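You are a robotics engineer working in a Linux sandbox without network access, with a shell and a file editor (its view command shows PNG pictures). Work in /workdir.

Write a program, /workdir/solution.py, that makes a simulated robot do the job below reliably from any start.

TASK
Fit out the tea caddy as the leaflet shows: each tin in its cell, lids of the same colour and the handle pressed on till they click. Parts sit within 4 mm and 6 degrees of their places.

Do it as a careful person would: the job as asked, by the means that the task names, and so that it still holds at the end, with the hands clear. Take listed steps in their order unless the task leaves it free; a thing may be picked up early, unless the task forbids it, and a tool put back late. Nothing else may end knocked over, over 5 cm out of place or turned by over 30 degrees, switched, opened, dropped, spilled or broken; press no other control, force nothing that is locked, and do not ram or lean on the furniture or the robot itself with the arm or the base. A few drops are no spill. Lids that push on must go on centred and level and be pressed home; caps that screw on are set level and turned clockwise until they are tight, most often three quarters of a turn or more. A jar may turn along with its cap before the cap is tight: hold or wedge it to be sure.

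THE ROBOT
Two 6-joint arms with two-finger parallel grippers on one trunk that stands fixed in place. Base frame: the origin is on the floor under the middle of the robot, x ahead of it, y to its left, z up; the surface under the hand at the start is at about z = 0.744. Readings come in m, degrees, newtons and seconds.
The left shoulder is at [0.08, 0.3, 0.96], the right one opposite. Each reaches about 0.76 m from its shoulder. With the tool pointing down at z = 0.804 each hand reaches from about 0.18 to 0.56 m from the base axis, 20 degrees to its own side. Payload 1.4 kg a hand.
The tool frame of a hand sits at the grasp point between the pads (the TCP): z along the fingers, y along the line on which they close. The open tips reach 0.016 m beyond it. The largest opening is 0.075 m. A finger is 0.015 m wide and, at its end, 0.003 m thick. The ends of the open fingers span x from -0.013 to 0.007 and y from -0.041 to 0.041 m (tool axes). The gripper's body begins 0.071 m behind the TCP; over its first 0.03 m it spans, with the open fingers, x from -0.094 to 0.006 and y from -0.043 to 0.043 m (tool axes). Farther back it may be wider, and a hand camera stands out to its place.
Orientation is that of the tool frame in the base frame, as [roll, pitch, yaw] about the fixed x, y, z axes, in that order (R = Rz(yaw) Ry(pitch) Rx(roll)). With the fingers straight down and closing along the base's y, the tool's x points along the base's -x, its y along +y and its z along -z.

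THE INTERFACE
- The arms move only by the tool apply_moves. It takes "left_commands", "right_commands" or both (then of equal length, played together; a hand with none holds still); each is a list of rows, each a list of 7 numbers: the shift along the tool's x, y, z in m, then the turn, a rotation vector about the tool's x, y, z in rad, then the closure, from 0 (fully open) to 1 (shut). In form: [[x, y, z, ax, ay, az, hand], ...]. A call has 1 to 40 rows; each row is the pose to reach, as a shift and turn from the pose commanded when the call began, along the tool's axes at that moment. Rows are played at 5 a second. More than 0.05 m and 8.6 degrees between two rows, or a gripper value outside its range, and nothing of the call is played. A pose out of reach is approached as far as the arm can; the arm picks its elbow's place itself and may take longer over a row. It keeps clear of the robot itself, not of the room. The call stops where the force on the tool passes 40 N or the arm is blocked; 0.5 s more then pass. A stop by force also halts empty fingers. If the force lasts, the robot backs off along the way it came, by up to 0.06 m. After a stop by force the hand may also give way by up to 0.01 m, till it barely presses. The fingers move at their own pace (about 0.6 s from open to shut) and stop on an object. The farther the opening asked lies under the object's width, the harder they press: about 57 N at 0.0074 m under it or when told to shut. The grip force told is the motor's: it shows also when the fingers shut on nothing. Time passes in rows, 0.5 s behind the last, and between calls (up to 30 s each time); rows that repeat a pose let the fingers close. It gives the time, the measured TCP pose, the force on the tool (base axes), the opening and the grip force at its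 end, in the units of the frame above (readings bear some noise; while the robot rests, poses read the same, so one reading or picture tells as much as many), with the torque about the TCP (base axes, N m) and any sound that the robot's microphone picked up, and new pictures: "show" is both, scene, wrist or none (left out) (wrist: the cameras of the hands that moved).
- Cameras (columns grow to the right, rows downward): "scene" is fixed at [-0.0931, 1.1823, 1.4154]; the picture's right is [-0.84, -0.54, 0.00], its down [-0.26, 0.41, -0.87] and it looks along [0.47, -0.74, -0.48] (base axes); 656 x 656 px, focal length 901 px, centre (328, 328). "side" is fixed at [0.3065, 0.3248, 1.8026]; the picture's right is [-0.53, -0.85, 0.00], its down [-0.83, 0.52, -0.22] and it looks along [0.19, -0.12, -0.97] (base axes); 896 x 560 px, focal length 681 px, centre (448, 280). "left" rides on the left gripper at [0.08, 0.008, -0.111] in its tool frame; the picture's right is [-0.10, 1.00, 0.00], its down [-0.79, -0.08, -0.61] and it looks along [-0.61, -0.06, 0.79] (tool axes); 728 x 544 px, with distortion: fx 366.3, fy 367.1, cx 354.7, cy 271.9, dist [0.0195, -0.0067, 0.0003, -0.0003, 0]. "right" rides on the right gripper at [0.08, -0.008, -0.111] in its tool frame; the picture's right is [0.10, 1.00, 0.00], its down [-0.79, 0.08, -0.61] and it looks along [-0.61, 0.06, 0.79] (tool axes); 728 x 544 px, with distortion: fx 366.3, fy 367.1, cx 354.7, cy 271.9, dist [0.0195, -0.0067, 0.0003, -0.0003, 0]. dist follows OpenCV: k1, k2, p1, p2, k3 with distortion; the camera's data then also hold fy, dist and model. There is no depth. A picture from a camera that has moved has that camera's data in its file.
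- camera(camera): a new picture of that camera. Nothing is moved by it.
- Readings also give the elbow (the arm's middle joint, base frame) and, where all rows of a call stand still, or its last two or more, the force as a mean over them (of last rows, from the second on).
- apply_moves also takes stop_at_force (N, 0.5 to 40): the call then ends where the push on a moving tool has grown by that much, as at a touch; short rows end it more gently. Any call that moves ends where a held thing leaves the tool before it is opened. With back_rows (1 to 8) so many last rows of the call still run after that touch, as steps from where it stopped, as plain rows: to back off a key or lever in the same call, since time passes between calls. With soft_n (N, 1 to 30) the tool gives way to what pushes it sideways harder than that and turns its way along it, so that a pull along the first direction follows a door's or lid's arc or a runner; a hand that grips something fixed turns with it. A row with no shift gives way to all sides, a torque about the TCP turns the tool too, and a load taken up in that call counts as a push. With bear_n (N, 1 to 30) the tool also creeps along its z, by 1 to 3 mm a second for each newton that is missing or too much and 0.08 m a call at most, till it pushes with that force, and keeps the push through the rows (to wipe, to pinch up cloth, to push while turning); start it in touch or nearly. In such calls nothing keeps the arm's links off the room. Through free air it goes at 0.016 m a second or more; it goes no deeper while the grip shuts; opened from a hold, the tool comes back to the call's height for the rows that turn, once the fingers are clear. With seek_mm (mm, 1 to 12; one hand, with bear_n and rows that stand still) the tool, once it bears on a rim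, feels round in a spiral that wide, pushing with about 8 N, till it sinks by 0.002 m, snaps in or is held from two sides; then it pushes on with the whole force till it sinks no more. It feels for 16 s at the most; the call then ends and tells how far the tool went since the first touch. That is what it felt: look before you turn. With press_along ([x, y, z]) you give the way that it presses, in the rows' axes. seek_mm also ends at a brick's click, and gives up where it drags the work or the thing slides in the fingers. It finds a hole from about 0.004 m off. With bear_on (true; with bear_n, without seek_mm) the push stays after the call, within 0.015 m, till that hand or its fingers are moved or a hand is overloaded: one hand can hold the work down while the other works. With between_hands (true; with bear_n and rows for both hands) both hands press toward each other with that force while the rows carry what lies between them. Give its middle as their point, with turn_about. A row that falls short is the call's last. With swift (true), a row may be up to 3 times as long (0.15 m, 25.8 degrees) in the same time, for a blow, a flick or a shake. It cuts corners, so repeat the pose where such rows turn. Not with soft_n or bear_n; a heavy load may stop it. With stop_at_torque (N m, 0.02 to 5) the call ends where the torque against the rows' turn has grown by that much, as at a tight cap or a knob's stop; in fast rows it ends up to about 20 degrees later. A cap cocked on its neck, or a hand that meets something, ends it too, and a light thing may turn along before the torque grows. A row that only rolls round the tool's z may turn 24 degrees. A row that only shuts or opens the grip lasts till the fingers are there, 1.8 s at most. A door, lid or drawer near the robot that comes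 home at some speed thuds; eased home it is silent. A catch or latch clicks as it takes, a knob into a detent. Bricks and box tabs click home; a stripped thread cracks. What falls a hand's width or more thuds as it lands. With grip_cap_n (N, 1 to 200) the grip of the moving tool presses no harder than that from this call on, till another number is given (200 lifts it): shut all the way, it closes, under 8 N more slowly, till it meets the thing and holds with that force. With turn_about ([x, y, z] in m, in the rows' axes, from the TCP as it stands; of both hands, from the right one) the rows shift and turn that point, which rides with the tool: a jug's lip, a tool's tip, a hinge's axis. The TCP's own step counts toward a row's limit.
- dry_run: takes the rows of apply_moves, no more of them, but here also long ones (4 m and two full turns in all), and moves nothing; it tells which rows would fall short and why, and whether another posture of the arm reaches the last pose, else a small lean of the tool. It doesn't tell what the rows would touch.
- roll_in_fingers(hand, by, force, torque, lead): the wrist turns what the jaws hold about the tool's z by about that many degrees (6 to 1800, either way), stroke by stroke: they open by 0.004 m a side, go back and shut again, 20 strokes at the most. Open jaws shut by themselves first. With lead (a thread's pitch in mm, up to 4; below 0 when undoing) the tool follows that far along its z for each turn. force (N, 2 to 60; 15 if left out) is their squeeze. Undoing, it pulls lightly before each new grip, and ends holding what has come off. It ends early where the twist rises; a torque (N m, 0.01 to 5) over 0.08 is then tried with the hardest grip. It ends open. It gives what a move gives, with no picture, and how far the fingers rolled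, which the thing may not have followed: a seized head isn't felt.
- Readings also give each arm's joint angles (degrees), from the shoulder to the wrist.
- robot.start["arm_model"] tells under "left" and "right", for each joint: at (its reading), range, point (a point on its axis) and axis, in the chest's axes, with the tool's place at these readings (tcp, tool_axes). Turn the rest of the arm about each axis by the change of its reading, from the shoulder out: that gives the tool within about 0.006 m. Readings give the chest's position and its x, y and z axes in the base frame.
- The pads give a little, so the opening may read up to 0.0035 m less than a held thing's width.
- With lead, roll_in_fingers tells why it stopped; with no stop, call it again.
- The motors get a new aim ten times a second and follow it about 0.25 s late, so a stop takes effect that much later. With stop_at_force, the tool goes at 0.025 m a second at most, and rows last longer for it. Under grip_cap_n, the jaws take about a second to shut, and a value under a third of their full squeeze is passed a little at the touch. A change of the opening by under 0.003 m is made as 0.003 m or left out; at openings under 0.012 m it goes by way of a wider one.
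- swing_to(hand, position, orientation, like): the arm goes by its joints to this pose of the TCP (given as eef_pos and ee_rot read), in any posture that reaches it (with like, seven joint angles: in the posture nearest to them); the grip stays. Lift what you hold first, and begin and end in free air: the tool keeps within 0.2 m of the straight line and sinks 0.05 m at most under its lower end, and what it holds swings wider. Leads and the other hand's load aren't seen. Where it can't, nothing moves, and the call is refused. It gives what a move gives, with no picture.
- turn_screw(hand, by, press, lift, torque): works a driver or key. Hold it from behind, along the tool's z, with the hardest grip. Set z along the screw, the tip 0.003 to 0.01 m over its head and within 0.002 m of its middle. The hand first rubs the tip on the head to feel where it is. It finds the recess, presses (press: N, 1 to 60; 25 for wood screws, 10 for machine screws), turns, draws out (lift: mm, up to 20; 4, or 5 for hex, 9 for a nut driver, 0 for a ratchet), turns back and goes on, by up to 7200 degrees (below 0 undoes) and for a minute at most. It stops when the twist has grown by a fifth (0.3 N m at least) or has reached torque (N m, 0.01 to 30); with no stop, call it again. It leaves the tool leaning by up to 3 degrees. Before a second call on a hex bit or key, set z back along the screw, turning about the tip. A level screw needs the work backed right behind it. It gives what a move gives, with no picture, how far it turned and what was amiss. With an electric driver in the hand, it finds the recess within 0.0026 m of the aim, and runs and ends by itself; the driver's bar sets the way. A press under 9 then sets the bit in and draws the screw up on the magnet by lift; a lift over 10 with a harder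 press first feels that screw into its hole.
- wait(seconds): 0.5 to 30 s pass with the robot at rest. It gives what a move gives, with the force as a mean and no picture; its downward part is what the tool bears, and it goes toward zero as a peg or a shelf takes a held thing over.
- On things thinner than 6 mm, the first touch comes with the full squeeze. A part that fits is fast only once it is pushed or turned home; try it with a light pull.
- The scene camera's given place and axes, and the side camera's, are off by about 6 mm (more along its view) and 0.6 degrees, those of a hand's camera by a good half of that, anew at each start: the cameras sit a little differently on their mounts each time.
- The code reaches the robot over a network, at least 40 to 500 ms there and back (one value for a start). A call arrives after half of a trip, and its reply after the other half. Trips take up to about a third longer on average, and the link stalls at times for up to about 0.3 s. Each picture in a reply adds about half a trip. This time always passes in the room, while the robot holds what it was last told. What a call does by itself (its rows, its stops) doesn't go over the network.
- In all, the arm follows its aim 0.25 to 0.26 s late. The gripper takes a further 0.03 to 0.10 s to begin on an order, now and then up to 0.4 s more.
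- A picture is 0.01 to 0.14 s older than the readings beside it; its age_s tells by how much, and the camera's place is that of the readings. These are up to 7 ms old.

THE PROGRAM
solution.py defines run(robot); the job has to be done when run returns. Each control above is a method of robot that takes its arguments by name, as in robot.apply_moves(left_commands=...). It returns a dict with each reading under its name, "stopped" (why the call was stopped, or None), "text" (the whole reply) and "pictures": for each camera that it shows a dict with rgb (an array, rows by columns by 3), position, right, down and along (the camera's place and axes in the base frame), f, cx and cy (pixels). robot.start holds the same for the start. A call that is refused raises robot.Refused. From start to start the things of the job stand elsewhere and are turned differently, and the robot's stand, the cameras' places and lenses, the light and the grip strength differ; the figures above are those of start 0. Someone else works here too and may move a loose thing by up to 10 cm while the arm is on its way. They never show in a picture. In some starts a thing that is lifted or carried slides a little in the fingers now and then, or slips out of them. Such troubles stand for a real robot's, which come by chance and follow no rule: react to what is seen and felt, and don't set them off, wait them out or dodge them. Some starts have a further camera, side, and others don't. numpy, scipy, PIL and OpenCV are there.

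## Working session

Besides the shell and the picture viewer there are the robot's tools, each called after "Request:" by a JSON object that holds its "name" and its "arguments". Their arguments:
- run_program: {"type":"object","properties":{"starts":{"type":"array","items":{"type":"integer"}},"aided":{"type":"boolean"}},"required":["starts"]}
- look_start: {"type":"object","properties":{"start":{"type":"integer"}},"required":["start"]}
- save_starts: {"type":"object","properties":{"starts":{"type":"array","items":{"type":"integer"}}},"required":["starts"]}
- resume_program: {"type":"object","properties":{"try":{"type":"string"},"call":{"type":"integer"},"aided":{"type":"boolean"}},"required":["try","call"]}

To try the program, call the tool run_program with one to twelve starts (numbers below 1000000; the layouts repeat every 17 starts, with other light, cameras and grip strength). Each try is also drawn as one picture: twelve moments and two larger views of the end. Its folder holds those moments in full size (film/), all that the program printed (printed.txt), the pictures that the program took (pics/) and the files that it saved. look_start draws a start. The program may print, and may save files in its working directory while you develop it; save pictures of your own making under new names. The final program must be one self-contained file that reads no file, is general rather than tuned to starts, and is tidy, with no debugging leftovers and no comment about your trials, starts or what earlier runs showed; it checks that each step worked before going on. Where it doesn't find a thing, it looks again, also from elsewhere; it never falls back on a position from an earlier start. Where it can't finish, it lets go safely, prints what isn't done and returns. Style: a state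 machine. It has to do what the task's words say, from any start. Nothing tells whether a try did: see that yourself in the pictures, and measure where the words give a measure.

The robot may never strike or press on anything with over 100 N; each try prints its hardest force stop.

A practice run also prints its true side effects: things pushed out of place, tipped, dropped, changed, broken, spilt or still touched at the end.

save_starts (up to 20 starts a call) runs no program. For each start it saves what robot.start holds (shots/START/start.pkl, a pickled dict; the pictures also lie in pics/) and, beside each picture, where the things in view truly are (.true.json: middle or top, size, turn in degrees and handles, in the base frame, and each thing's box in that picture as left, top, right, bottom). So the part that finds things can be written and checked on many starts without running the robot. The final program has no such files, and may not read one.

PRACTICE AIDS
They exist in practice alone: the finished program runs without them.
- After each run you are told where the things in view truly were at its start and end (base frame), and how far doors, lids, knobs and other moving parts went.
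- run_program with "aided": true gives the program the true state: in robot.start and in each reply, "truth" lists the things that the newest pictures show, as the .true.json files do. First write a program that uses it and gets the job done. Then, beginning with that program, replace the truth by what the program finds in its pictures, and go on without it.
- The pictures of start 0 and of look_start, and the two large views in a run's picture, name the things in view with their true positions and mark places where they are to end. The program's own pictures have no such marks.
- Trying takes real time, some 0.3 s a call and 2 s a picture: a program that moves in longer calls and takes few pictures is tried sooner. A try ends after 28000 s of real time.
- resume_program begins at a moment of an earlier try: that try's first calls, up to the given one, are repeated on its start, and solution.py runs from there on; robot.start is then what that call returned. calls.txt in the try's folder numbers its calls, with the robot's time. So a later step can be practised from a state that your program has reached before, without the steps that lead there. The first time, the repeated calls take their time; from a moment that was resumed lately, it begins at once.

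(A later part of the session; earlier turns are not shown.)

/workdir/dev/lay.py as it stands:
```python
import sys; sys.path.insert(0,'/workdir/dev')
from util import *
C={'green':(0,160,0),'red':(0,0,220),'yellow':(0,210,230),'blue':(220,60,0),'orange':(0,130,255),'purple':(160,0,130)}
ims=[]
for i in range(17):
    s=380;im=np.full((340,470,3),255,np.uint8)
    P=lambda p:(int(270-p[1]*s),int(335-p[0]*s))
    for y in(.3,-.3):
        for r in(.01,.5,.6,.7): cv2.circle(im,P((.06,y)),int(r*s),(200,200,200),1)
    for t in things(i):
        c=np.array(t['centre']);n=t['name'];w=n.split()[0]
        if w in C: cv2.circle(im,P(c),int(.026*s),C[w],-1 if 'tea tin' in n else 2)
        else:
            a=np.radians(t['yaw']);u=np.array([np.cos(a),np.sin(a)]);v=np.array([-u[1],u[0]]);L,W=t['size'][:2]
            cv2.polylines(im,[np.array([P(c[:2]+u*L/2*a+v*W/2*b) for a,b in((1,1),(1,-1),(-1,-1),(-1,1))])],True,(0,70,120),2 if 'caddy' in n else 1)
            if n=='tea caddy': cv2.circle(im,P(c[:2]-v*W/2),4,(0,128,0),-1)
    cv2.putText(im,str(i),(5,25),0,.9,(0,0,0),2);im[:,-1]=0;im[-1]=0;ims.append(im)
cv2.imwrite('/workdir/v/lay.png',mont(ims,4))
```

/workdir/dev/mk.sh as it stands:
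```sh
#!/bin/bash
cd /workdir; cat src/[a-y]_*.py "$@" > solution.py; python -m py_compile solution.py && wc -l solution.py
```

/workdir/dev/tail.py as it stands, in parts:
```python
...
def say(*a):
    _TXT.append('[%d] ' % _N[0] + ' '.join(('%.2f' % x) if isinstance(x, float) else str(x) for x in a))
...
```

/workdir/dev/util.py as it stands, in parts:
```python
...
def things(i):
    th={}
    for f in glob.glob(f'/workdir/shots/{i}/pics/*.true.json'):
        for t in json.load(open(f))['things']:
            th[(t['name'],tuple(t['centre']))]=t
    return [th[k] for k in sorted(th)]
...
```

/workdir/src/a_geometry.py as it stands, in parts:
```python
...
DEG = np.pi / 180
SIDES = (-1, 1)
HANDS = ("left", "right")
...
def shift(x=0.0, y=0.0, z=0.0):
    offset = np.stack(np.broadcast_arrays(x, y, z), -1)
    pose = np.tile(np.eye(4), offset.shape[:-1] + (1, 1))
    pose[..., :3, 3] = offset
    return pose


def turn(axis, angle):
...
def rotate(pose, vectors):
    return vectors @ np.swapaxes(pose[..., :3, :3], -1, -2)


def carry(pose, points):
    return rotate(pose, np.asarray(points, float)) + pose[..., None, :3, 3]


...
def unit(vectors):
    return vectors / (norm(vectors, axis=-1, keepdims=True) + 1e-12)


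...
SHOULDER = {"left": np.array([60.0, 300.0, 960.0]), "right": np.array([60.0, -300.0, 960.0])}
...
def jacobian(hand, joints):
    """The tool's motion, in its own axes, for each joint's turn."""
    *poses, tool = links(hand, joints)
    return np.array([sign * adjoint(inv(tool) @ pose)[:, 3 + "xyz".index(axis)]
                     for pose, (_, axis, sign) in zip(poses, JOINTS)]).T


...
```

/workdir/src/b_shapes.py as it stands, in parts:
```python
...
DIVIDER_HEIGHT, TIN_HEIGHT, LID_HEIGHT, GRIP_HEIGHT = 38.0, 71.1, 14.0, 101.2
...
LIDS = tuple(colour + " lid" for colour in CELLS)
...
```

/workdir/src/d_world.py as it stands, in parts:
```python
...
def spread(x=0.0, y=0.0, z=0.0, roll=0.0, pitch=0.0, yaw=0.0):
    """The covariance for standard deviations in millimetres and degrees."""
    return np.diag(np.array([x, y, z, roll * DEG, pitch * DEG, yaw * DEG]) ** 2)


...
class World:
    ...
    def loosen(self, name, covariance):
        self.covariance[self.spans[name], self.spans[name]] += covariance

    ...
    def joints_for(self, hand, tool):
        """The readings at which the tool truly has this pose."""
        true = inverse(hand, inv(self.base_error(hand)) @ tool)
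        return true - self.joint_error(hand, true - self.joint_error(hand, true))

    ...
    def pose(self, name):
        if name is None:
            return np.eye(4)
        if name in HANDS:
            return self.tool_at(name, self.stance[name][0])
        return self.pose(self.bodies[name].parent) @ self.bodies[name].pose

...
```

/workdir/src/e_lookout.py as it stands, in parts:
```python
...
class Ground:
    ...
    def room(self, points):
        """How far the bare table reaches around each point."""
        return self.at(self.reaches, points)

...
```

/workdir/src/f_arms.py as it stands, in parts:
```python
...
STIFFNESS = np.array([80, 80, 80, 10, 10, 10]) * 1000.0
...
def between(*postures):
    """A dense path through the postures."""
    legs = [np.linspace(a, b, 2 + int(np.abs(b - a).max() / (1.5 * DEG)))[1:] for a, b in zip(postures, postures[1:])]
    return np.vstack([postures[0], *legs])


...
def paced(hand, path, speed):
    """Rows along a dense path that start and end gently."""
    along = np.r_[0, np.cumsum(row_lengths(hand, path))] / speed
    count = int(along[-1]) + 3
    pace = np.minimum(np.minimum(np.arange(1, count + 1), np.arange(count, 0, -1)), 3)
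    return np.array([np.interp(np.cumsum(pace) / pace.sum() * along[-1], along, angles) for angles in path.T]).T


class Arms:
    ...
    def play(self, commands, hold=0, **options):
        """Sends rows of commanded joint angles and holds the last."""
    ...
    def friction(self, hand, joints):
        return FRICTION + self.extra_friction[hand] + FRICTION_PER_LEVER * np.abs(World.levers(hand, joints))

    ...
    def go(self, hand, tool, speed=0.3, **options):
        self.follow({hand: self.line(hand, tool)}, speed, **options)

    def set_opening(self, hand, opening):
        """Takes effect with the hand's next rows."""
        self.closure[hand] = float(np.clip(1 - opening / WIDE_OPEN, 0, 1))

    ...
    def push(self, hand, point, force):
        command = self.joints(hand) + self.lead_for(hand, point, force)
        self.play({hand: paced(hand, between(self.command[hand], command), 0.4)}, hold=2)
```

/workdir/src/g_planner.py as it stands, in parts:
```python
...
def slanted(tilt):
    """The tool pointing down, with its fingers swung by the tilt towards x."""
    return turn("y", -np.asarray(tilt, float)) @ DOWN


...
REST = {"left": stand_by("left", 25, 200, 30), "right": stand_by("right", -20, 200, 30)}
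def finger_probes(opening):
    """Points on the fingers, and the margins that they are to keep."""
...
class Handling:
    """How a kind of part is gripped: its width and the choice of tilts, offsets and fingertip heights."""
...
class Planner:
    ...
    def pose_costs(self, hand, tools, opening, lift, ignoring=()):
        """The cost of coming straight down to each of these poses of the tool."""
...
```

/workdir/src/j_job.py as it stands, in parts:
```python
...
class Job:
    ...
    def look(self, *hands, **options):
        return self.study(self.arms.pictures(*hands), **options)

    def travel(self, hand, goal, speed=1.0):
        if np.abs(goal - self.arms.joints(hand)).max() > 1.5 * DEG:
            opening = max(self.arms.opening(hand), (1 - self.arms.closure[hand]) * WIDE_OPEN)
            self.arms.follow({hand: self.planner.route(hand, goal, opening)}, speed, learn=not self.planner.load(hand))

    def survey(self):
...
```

```bash
cd /workdir && cut -c1-130 runs/013_start27/log.txt; grep -A11 "lid" runs/013_start9/log.txt | cut -c1-130; head -1 runs/013_start9/log.txt;  tail -3 runs/013_start9/log.txt; grep -A10 "caddy" runs/013_start9/log.txt | cut -c1-130
```

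```text
[10] bias {'left': array([ 0.7, -0.8, -0.8, -0.5, -0.7,  0.6]), 'right': array([-0.4, -2.4,  0.6, -0.7, -1. , -0.2])}
[10] rack right tilt 10.00 [ 3.5 33.1 22.  19.8  2.4 15.5]
[13] 25 [-0.2  0.9 25.5]
[14] 8 [ 0.2 -0.7  9.2]
[15] -3 [-0.7  0.8 -0.9]
[18] 10 f [ -2.9   0.6 -10. ] err [-4.2  1.1  1. ] [-0.1 -1.3 -0.1] [8.3, -0.3, 4.9]
[19] 20 f [ -3.6   0.8 -10. ] err [ 2.9 -0.   1.3] [ 0.2 -0.   0.2] [6.9, -1.0, 5.6]
[20] 30 f [ -3.1   0.8 -10. ] err [0.8 0.3 1.1] [0.2 0.2 0.2] [7.5, -2.6, 5.8]
[21] 30 f [ -3.    0.8 -10. ] err [1.  0.3 1.3] [ 0.  -0.3  0.3] [6.5, -2.1, 5.9]
[22] 30 f [ -2.8   0.8 -10. ] err [1.  0.3 1.3] [ 0.  -0.3  0.3] [5.5, -0.6, 6.0]
[27] caddy left tilt 0.00 [ -22.9   70.2  -44.4   63.3   -2.4 -100. ]
[30] 25 [ 1.2 -1.  27.4]
[31] 8 [-0.2  1.3  8.7]
[32] -3 [-1.2 -0.3 -0.3]
[35] 10 f [ -2.7   1.4 -10. ] err [ 2.5 -0.8  1.7] [-0.6 -0.3  0.1] [7.1, -5.0, 6.7]
[36] 20 f [ -2.3   1.2 -10. ] err [ 3.1 -0.5  1.7] [-0.5 -0.4  0.3] [10.1, -6.6, 8.4]
[37] 30 f [ -1.8   1.2 -10. ] err [ 2.5 -2.4  1.6] [-0.4 -0.4  0.1] [8.8, -5.7, 4.9]
[38] 30 f [ -1.4   0.8 -10. ] err [ 2.7 -2.4  1.7] [-0.4 -0.4  0.1] [-1.7, -0.6, 8.1]
[39] 30 f [ -1.    0.5 -10. ] err [ 2.4 -2.3  1.6] [-0.3 -0.3  0.1] [0.0, -1.3, 6.4]
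[44] orange lid right tilt 0.00 [33.8 23.1 42.2 19.5 -0.9  4.8]
[47] 25 [ 0.2  0.4 26.1]
[48] 8 [-0.7 -0.   8.7]
[49] -3 [-0.  -0.5 -0.3]
[52] 10 f [-1.  -0.6 -4. ] err [-6.8 -4.2 -0.4] [-0.1 -1.9  0. ] [4.9, 4.2, 2.3]
[53] 20 f [-2.  -1.3 -4. ] err [-2.7 -1.8 -0.2] [-0.2 -1.   0.1] [4.0, 4.0, 2.6]
[54] 30 f [-2.4 -1.5 -4. ] err [ 3.4  1.9 -0.3] [-0.1  0.4  0.1] [4.9, 3.1, 3.0]
[55] 30 f [-1.9 -1.2 -4. ] err [ 3.5  1.9 -0.3] [-0.1  0.4  0.1] [2.8, 2.5, 1.6]
[56] 30 f [-1.4 -1.  -4. ] err [ 3.2  1.8 -0.3] [-0.1  0.4  0.1] [2.3, 0.9, 2.7]
[62] swing [ 0.1  0.   0.1 -0.1 -0.1  0.1] 2.00
[63] [0.5 0.8 0.7 1.  0.9 0.6]
[64] [-0.5 -1.  -1.2 -0.9 -1.1 -0.6]
[44] purple lid left tilt 0.00 [-38.4  39.9   9.1  41.    0.5  79.7]
[47] 25 [ 0.3  1.8 27. ]
[48] 8 [-1.1  0.4  8.8]
[49] -3 [-1.1  1.7 -0.2]
[52] 10 f [-1.   0.6 -4. ] err [-2.   1.7  0.1] [-0.6 -0.2  0.1] [6.9, -4.0, 1.0]
[53] 20 f [-1.3  0.9 -4. ] err [ 0.8 -0.3  0.2] [-0.3 -0.3 -0.1] [7.1, -4.9, 2.2]
[54] 30 f [-1.2  0.9 -4. ] err [-2.2  1.2  0.6] [-0.7 -0.5 -0.1] [8.3, -3.4, 2.5]
[55] 30 f [-1.5  1.  -4. ] err [-0.1 -0.   0.4] [-0.6 -0.4 -0.4] [7.2, -2.8, 1.2]
[56] 30 f [-1.5  1.  -4. ] err [-0.  -0.   0.4] [-0.6 -0.4 -0.5] [7.8, -3.5, 2.5]
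[62] swing [-0.1  0.1  0.  -0.2  0.   0.1] 1.50
[63] [0.3 0.3 1.1 0.7 0.7 0.7]
[64] [-0.2 -0.9 -1.1 -1.  -0.6 -0.5]
[10] bias {'left': array([ 0.4, -1.1, -0.8, -0.5, -1.3,  0.4]), 'right': array([-0.4, -1. , -0.7, -0.1, -0.8,  0.6])}
[62] swing [-0.1  0.1  0.  -0.2  0.   0.1] 1.50
[63] [0.3 0.3 1.1 0.7 0.7 0.7]
[64] [-0.2 -0.9 -1.1 -1.  -0.6 -0.5]
[27] caddy left tilt 0.00 [-13.   61.6 -30.1  58.5   0.4 -94.9]
[30] 25 [ 0.3  1.8 25.2]
[31] 8 [0.6 1.1 9.5]
[32] -3 [0.2 0.3 0.3]
[35] 10 f [ -2.8   0.9 -10. ] err [ 4.5 -0.9  1.7] [-0.7 -0.3  0.1] [9.8, -2.5, 7.9]
[36] 20 f [ -2.2   0.8 -10. ] err [ 2.6 -0.6  1.5] [-0.6 -0.5  0.1] [10.4, -2.9, 8.1]
[37] 30 f [ -1.8   0.7 -10. ] err [-0.6  0.5  1.2] [ 0.1 -0.5  0.1] [9.5, -3.1, 7.4]
[38] 30 f [ -1.9   0.8 -10. ] err [0.6 0.  0.8] [ 0.3 -0.5  0.1] [9.6, -3.1, 8.2]
[39] 30 f [ -1.8   0.8 -10. ] err [0.6 0.  0.8] [ 0.3 -0.5  0.1] [9.5, -2.2, 7.4]
[44] purple lid left tilt 0.00 [-38.4  39.9   9.1  41.    0.5  79.7]
[47] 25 [ 0.3  1.8 27. ]
```

```bash
cd /workdir && cat > dev/x1.py <<'E'
def drag(j, h, name, T, op, N, d, dist, mu, down=-3):
    w, A = j.world, j.arms
    pts = finger_probes(op)[0]; tip = pts[carry(T, pts)[:, 2] < carry(T, pts)[:, 2].min() + .3].mean(0)
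    A.set_opening(h, op); j.travel(h, w.joints_for(h, shift(z=40) @ T)); j.look(h)
    for z in (8, down): A.go(h, shift(z=z) @ T)
    T = w.pose(h); O = w.pose(name); f = np.array([0, 0, -N]) + d * mu; E = []
    for s in np.arange(0, dist + 1, 10):
        G = shift(*d * s) @ T; q = w.joints_for(h, G); q0 = w.joints_for(h, shift(*-d * 10) @ G)
        F = rotate(inv(G), f * (1, 1, 1) if s else f * (0, 0, 1)); lead = jacobian(h, q).T @ np.r_[F, np.cross(tip, F)] / STIFFNESS
        A.play({h: paced(h, between(A.command[h], q + lead + A.bias[h] + np.clip((q - q0) / (.2 * DEG), -1, 1) * A.friction(h, q)), .3)}, hold=1)
        e = (carry(G, [tip]) - carry(w.pose(h), [tip]))[0]; E.append((round(float(f @ d), 1), round(float(e @ d), 1), round(float(e[2]), 1)))
        f[:2] += .1 * e[:2]
    went = (carry(w.pose(h), [tip]) - carry(T, [tip]))[0] @ d
    A.push(h, tip, (0, 0, 0)); A.go(h, shift(z=50) @ w.pose(h))
    w.loosen(name, spread(30, 30, yaw=0 if 'lid' in name else 5)); j.look(h, wanted=[name])
    say(name, 'moved %.0f of %.0f' % ((w.pose(name) - O)[:3, 3] @ d, went), E)
def main(j):
    w, A, P = j.world, j.arms, j.planner
    j.survey()
    for h in HANDS: j.travel(h, REST[h])
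    for tilt, roll, op, N in ((0, 0, 8, 10), (45, 0, 8, 8), (55, 90, 0, 8), (55, 65, 0, 8), (45, 12, 45, 6), (55, 110, 0, 8)):
        best = []
        for name, h, sg in product(LIDS, HANDS, SIDES):
            if name not in w.bodies: continue
            p = w.pose(name)[:3, 3]; d = unit((SHOULDER[h] - p) * (1, 1, 0))
            R = turn('z', np.arctan2(-d[1], -d[0])) @ slanted(tilt * DEG) @ turn('z', sg * roll * DEG)
            pts = carry(R, finger_probes(op)[0]); T = shift(*(p + (0, 0, LID_HEIGHT + 1.5) - 5 * d - pts[pts[:, 2] < pts[:, 2].min() + .3].mean(0))) @ R
            if j.ground.room(p + 20 * d) > 40: best.append((P.pose_costs(h, T[None], op, 40)[0] + abs(norm(p - SHOULDER[h]) - 650) / 100, name, h, T, d))
        c, name, h, T, d = min(best, key=lambda b: b[0]); say(tilt, roll, op, N, h, float(c), w.joints_for(h, T) / DEG)
        try:
            if np.isfinite(c): drag(j, h, name, T, op, N, d, 20, .35 * N); j.travel(h, REST[h])
        except Setback as e: say('SETBACK', e)
    h = 'right'; R = w.pose('rack'); H = Handling(0, 70, range(25, 46, 5), (-66,), (30,), 1, 40)
    T = R @ turn('z', np.pi / 2) @ H.grips; c = P.pose_costs(h, T, 70, 40); say(c)
    drag(j, h, 'rack', T[c.argmin()], 70, 0, -R[:3, 1], 80, 1, 0); j.travel(h, REST[h])
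E
dev/mk.sh dev/tail.py dev/x1.py; OMP_NUM_THREADS=1 python dev/fake.py 0 | cut -c1-80
```

```text
1359 solution.py
[10] 0 0 8 10 right 4.92 [ 35.2  60.1 -29.1  58.9  -0.3   0.1]
[20] green lid moved 0 of 36 [(3.5, 3.4, 6.7), (3.8, -30.3, 24.3), (0.8, -15.8, 
[21] 45 0 8 8 left 3.50 [-49.1  64.7 -29.1   8.6   0.4  -0.3]
[31] blue lid moved 0 of 38 [(2.8, -27.6, 22.9), (0.0, -49.9, 53.6), (-4.9, -18.
[32] 55 90 0 8 left 3.48 [-54.5  61.2  -3.3 -23.7  -4.2  86.5]
[42] blue lid moved 0 of 51 [(2.8, -31.8, 35.7), (-0.4, -44.6, 56.9), (-4.8, -31
[43] 55 65 0 8 left 3.48 [-44.1  60.7  -7.2 -19.2   4.5 -62.5]
[53] blue lid moved 0 of 49 [(2.8, -31.8, 32.8), (-0.4, -45.9, 55.0), (-5.0, -28
[54] 45 12 45 6 left 3.51 [-47.7  65.2 -31.    9.9   1.3  12.8]
[64] blue lid moved 0 of 33 [(2.1, -17.3, 15.4), (0.4, -40.3, 48.4), (-3.7, -13.
[65] 55 110 0 8 left inf [ -48.2   56.5    8.6  -30.8   -3.4 -113. ]
[65] [inf 2.4 3.3 4.9 inf]
[81] rack moved 0 of 80 [(1.0, 0.0, 0.0), (1.0, -7.5, 4.8), (0.3, -1.8, 0.9), (0
```

Request:
{"name": "run_program", "arguments": {"starts": [0,22], "aided": true}}

```text
start 0: the program ran to its end; ended at 186 s after 82 calls; force stops 0; side effects: none; picture: runs/014_start0/film.png
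truly, at the start (base frame, m): tea caddy middle [0.527, 0.186, 0.766], turned -84.0 degrees; long divider middle [0.655, -0.04, 0.768], turned -87.0 degrees; short divider middle [0.575, -0.044, 0.768], turned -87.0 degrees; short divider middle [0.615, -0.042, 0.768], turned -87.0 degrees; green tea tin middle [0.339, 0.387, 0.779], turned -168.0 degrees; red tea tin middle [0.451, 0.381, 0.779], turned 99.0 degrees; yellow tea tin middle [0.641, 0.268, 0.779], turned -166.0 degrees; blue tea tin middle [0.653, 0.123, 0.779], turned 71.0 degrees; orange tea tin middle [0.385, 0.247, 0.779], turned 168.0 degrees; purple tea tin middle [0.548, 0.367, 0.779], turned 20.0 degrees; green tin lid middle [0.42, -0.048, 0.751], turned 166.0 degrees; red tin lid middle [0.346, 0.524, 0.751], turned -77.0 degrees; yellow tin lid middle [0.392, 0.08, 0.751], turned 52.0 degrees; blue tin lid middle [0.473, -0.18, 0.751], turned 81.0 degrees; orange tin lid middle [0.362, -0.2, 0.751], turned 71.0 degrees; purple tin lid middle [0.378, 0.165, 0.751], turned 25.0 degrees
truly, at the end (base frame, m): tea caddy middle [0.527, 0.186, 0.766], turned -84.0 degrees; long divider middle [0.582, -0.042, 0.768], turned -87.0 degrees; short divider middle [0.5, -0.046, 0.768], turned -87.0 degrees; short divider middle [0.542, -0.044, 0.768], turned -87.0 degrees; green tea tin middle [0.339, 0.387, 0.779], turned -168.0 degrees; red tea tin middle [0.451, 0.381, 0.779], turned 99.0 degrees; yellow tea tin middle [0.641, 0.268, 0.779], turned -166.0 degrees; blue tea tin middle [0.653, 0.123, 0.779], turned 71.0 degrees; orange tea tin middle [0.385, 0.247, 0.779], turned 168.0 degrees; purple tea tin middle [0.548, 0.367, 0.779], turned 20.0 degrees; green tin lid middle [0.405,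 -0.059, 0.751], turned 165.0 degrees; red tin lid middle [0.346, 0.524, 0.751], turned -77.0 degrees; yellow tin lid middle [0.392, 0.08, 0.751], turned 52.0 degrees; blue tin lid middle [0.461, -0.166, 0.751], turned 82.0 degrees; orange tin lid middle [0.362, -0.2, 0.751], turned 71.0 degrees; purple tin lid middle [0.378, 0.165, 0.751], turned 25.0 degrees

start 22: the program ran to its end; ended at 204 s after 82 calls; force stops 0; side effects: none; picture: runs/014_start22/film.png
truly, at the start (base frame, m): tea caddy middle [0.465, 0.143, 0.758], turned -78.0 degrees; long divider middle [0.607, -0.085, 0.76], turned -88.0 degrees; short divider middle [0.527, -0.088, 0.76], turned -88.0 degrees; short divider middle [0.567, -0.087, 0.76], turned -88.0 degrees; green tea tin middle [0.281, 0.463, 0.771], turned -79.0 degrees; red tea tin middle [0.626, 0.22, 0.771], turned -108.0 degrees; yellow tea tin middle [0.508, 0.325, 0.771], turned 66.0 degrees; blue tea tin middle [0.635, 0.434, 0.771], turned -120.0 degrees; orange tea tin middle [0.353, 0.302, 0.771], turned 52.0 degrees; purple tea tin middle [0.519, 0.489, 0.771], turned -115.0 degrees; green tin lid middle [0.423, -0.032, 0.743], turned -137.0 degrees; red tin lid middle [0.219, 0.238, 0.743], turned -95.0 degrees; yellow tin lid middle [0.439, -0.172, 0.743], turned 114.0 degrees; blue tin lid middle [0.317, -0.013, 0.743], turned -158.0 degrees; orange tin lid middle [0.459, -0.28, 0.743], turned -19.0 degrees; purple tin lid middle [0.315, 0.174, 0.743], turned -156.0 degrees
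truly, at the end (base frame, m): tea caddy middle [0.465, 0.143, 0.758], turned -78.0 degrees; long divider middle [0.539, -0.087, 0.76], turned -89.0 degrees; short divider middle [0.457, -0.089, 0.76], turned -89.0 degrees; short divider middle [0.499, -0.088, 0.76], turned -89.0 degrees; green tea tin middle [0.281, 0.463, 0.771], turned -79.0 degrees; red tea tin middle [0.626, 0.22, 0.771], turned -108.0 degrees; yellow tea tin middle [0.508, 0.325, 0.771], turned 66.0 degrees; blue tea tin middle [0.635, 0.434, 0.771], turned -120.0 degrees; orange tea tin middle [0.353, 0.302, 0.771], turned 52.0 degrees; purple tea tin middle [0.519, 0.489, 0.771], turned -115.0 degrees; green tin lid middle [0.376, -0.099, 0.743], turned -128.0 degrees; red tin lid middle [0.219, 0.238, 0.743], turned -95.0 degrees; yellow tin lid middle [0.418, -0.16, 0.743], turned 111.0 degrees; blue tin lid middle [0.317, -0.013, 0.743], turned -158.0 degrees; orange tin lid middle [0.459, -0.28, 0.743], turned -19.0 degrees; purple tin lid middle [0.315, 0.174, 0.743], turned -156.0 degrees
```

```bash
cd /workdir && cut -c1-200 runs/014_start*/log.txt
```

```text
[10] 0 0 8 10 right 4.92 [ 34.6  62.4 -33.2  63.1   0.3   3.3]
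[20] green lid moved 19 of 23 [(3.5, 0.1, 0.3), (3.5, 6.8, 0.3), (4.2, -3.0, 0.3)]
[21] 45 0 8 8 left 3.52 [-50.1  63.5 -27.1   5.6  -1.   -4.1]
[31] blue lid moved 13 of 23 [(2.8, -1.4, 2.0), (2.7, -3.2, 3.1), (2.3, -2.5, 2.8)]
[32] 55 90 0 8 left 3.38 [-55.8  58.4   2.6 -28.9  -5.9  82.5]
[42] blue lid moved 0 of 23 [(2.8, -1.2, 2.3), (2.7, -2.8, 4.6), (2.4, -3.1, 4.2)]
[43] 55 65 0 8 left 3.38 [-55.6  57.8  -1.4 -24.2  -5.6  57.5]
[53] blue lid moved -0 of 23 [(2.8, -1.3, 2.1), (2.7, -3.9, 4.4), (2.3, -3.3, 4.3)]
[54] 45 12 45 6 left 3.38 [-48.6  60.7 -22.1   3.4   0.1   8.8]
[64] blue lid moved 6 of 23 [(2.1, -0.7, 1.4), (2.0, -2.9, 2.0), (1.7, -3.1, 2.2)]
[65] 55 110 0 8 left inf [ -51.7   55.5   10.8  -34.1   -5.1 -116.9]
[65] [inf 2.6 3.4 5.  inf]
[81] rack moved 74 of 78 [(1.0, -0.3, 1.2), (1.0, 6.2, -0.7), (1.6, 2.3, -2.2), (1.8, 3.4, -3.5), (2.2, 3.2, -4.2), (2.5, 3.2, -5.2), (2.8, 1.5, -5.6), (3.0, 0.5, -5.8), (3.0, 1.9, -6.3)]
[10] 0 0 8 10 right 4.80 [ 36.7  65.2 -36.8  62.1  -0.3   0.9]
[20] green lid moved 78 of 17 [(3.5, 1.9, 9.0), (3.7, 4.8, 12.6), (4.2, 2.8, 12.8)]
[21] 45 0 8 8 left 3.34 [-50.9  59.  -15.5   0.3   1.3  -0.8]
[31] yellow lid moved 5 of 26 [(2.8, -2.6, 2.8), (2.5, -6.6, 3.6), (1.9, -5.7, 3.4)]
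[32] 55 90 0 8 left 3.39 [-56.7  57.8   7.7 -31.6  -3.6  85.7]
[42] yellow lid moved 0 of 23 [(2.8, -1.7, 2.2), (2.6, -3.4, 4.6), (2.3, -2.8, 4.2)]
[43] 55 65 0 8 left 3.39 [-45.5  56.8   4.4 -27.2   5.6 -62.9]
[53] yellow lid moved -0 of 23 [(2.8, -2.1, 2.1), (2.6, -3.4, 4.5), (2.2, -2.5, 4.1)]
[54] 45 12 45 6 left 3.39 [-49.3  58.3 -14.6   0.3   2.3  12.3]
[64] yellow lid moved 10 of 23 [(2.1, -0.9, 1.1), (2.0, -2.6, 2.4), (1.7, -2.5, 2.2)]
[65] 55 110 0 8 left inf [ -55.6   59.1    5.5  -30.6   -2.4 -113.6]
[65] [1.7 2.3 3.3 4.9 inf]
[81] rack moved 69 of 79 [(1.0, 0.6, -0.2), (1.1, 2.3, 1.6), (1.3, 4.7, -1.0), (1.8, 6.0, -2.5), (2.4, 3.8, -3.4), (2.7, 1.9, -4.0), (2.9, 1.4, -4.1), (3.1, 1.1, -4.3), (3.2, 1.5, -5.1)]
```

```bash
cd /workdir && export OMP_NUM_THREADS=1 && cat > /tmp/a.py <<'E'
import sys; sys.path.insert(0,'/workdir/dev')
from lib import *
for L in range(17):
    row=[]
    for i in range(L,97,17):
        th=things(i);d=lambda t:min(norm(np.array(t['centre'][:2])*1e3-SHOULDER[h][:2]) for h in HANDS)
        row.append('%d/%d'%(max(d(t) for t in th if 'tea tin' in t['name']),max(d(t) for t in th if 'lid' in t['name'])))
    t=max((t for t in th if 'lid' in t['name']),key=d);r=[t for t in th if 'long' in t['name']][0]
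    print(L,*row,carry(inv(shift(*np.array(r['centre'])*1e3)@turn('z',r['yaw']*DEG)),[np.array(t['centre'])*1e3])[0,:2].round())
E
python /tmp/a.py; python dev/lay.py
```

```text
0 618/439 618/439 618/439 618/439 618/439 618/439 [  -4. -235.]
1 739/464 867/521 974/636 962/616 716/445 962/616 [-509.   -7.]
2 604/589 604/589 544/532 544/532 632/637 604/589 [-418.   10.]
3 610/454 610/454 610/454 610/454 610/454 610/454 [ 168. -133.]
4 500/568 500/568 500/568 500/568 500/568 500/568 [-319.  -33.]
5 753/562 590/451 753/562 753/562 753/562 753/562 [ 189. -156.]
6 613/725 563/675 613/725 563/674 613/724 563/675 [-10. 177.]
7 598/653 598/653 598/653 598/653 598/653 598/653 [-261.   70.]
8 676/439 676/439 630/401 676/439 630/401 630/401 [-224. -231.]
9 648/496 648/496 598/457 648/496 648/496 648/496 [-123. -151.]
10 700/746 658/679 700/746 700/746 700/746 700/746 [-50. 217.]
11 767/537 697/611 767/537 767/537 696/611 697/611 [-326.   93.]
12 641/483 547/391 641/483 547/391 641/483 [-122. -141.]
13 561/695 622/743 622/743 622/743 561/695 [  1. 135.]
14 678/659 678/659 678/659 678/659 678/659 [-80. 132.]
15 567/615 567/615 801/534 567/615 567/615 [-81. 107.]
16 698/634 698/634 698/634 698/634 698/634 [-151.  134.]
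```

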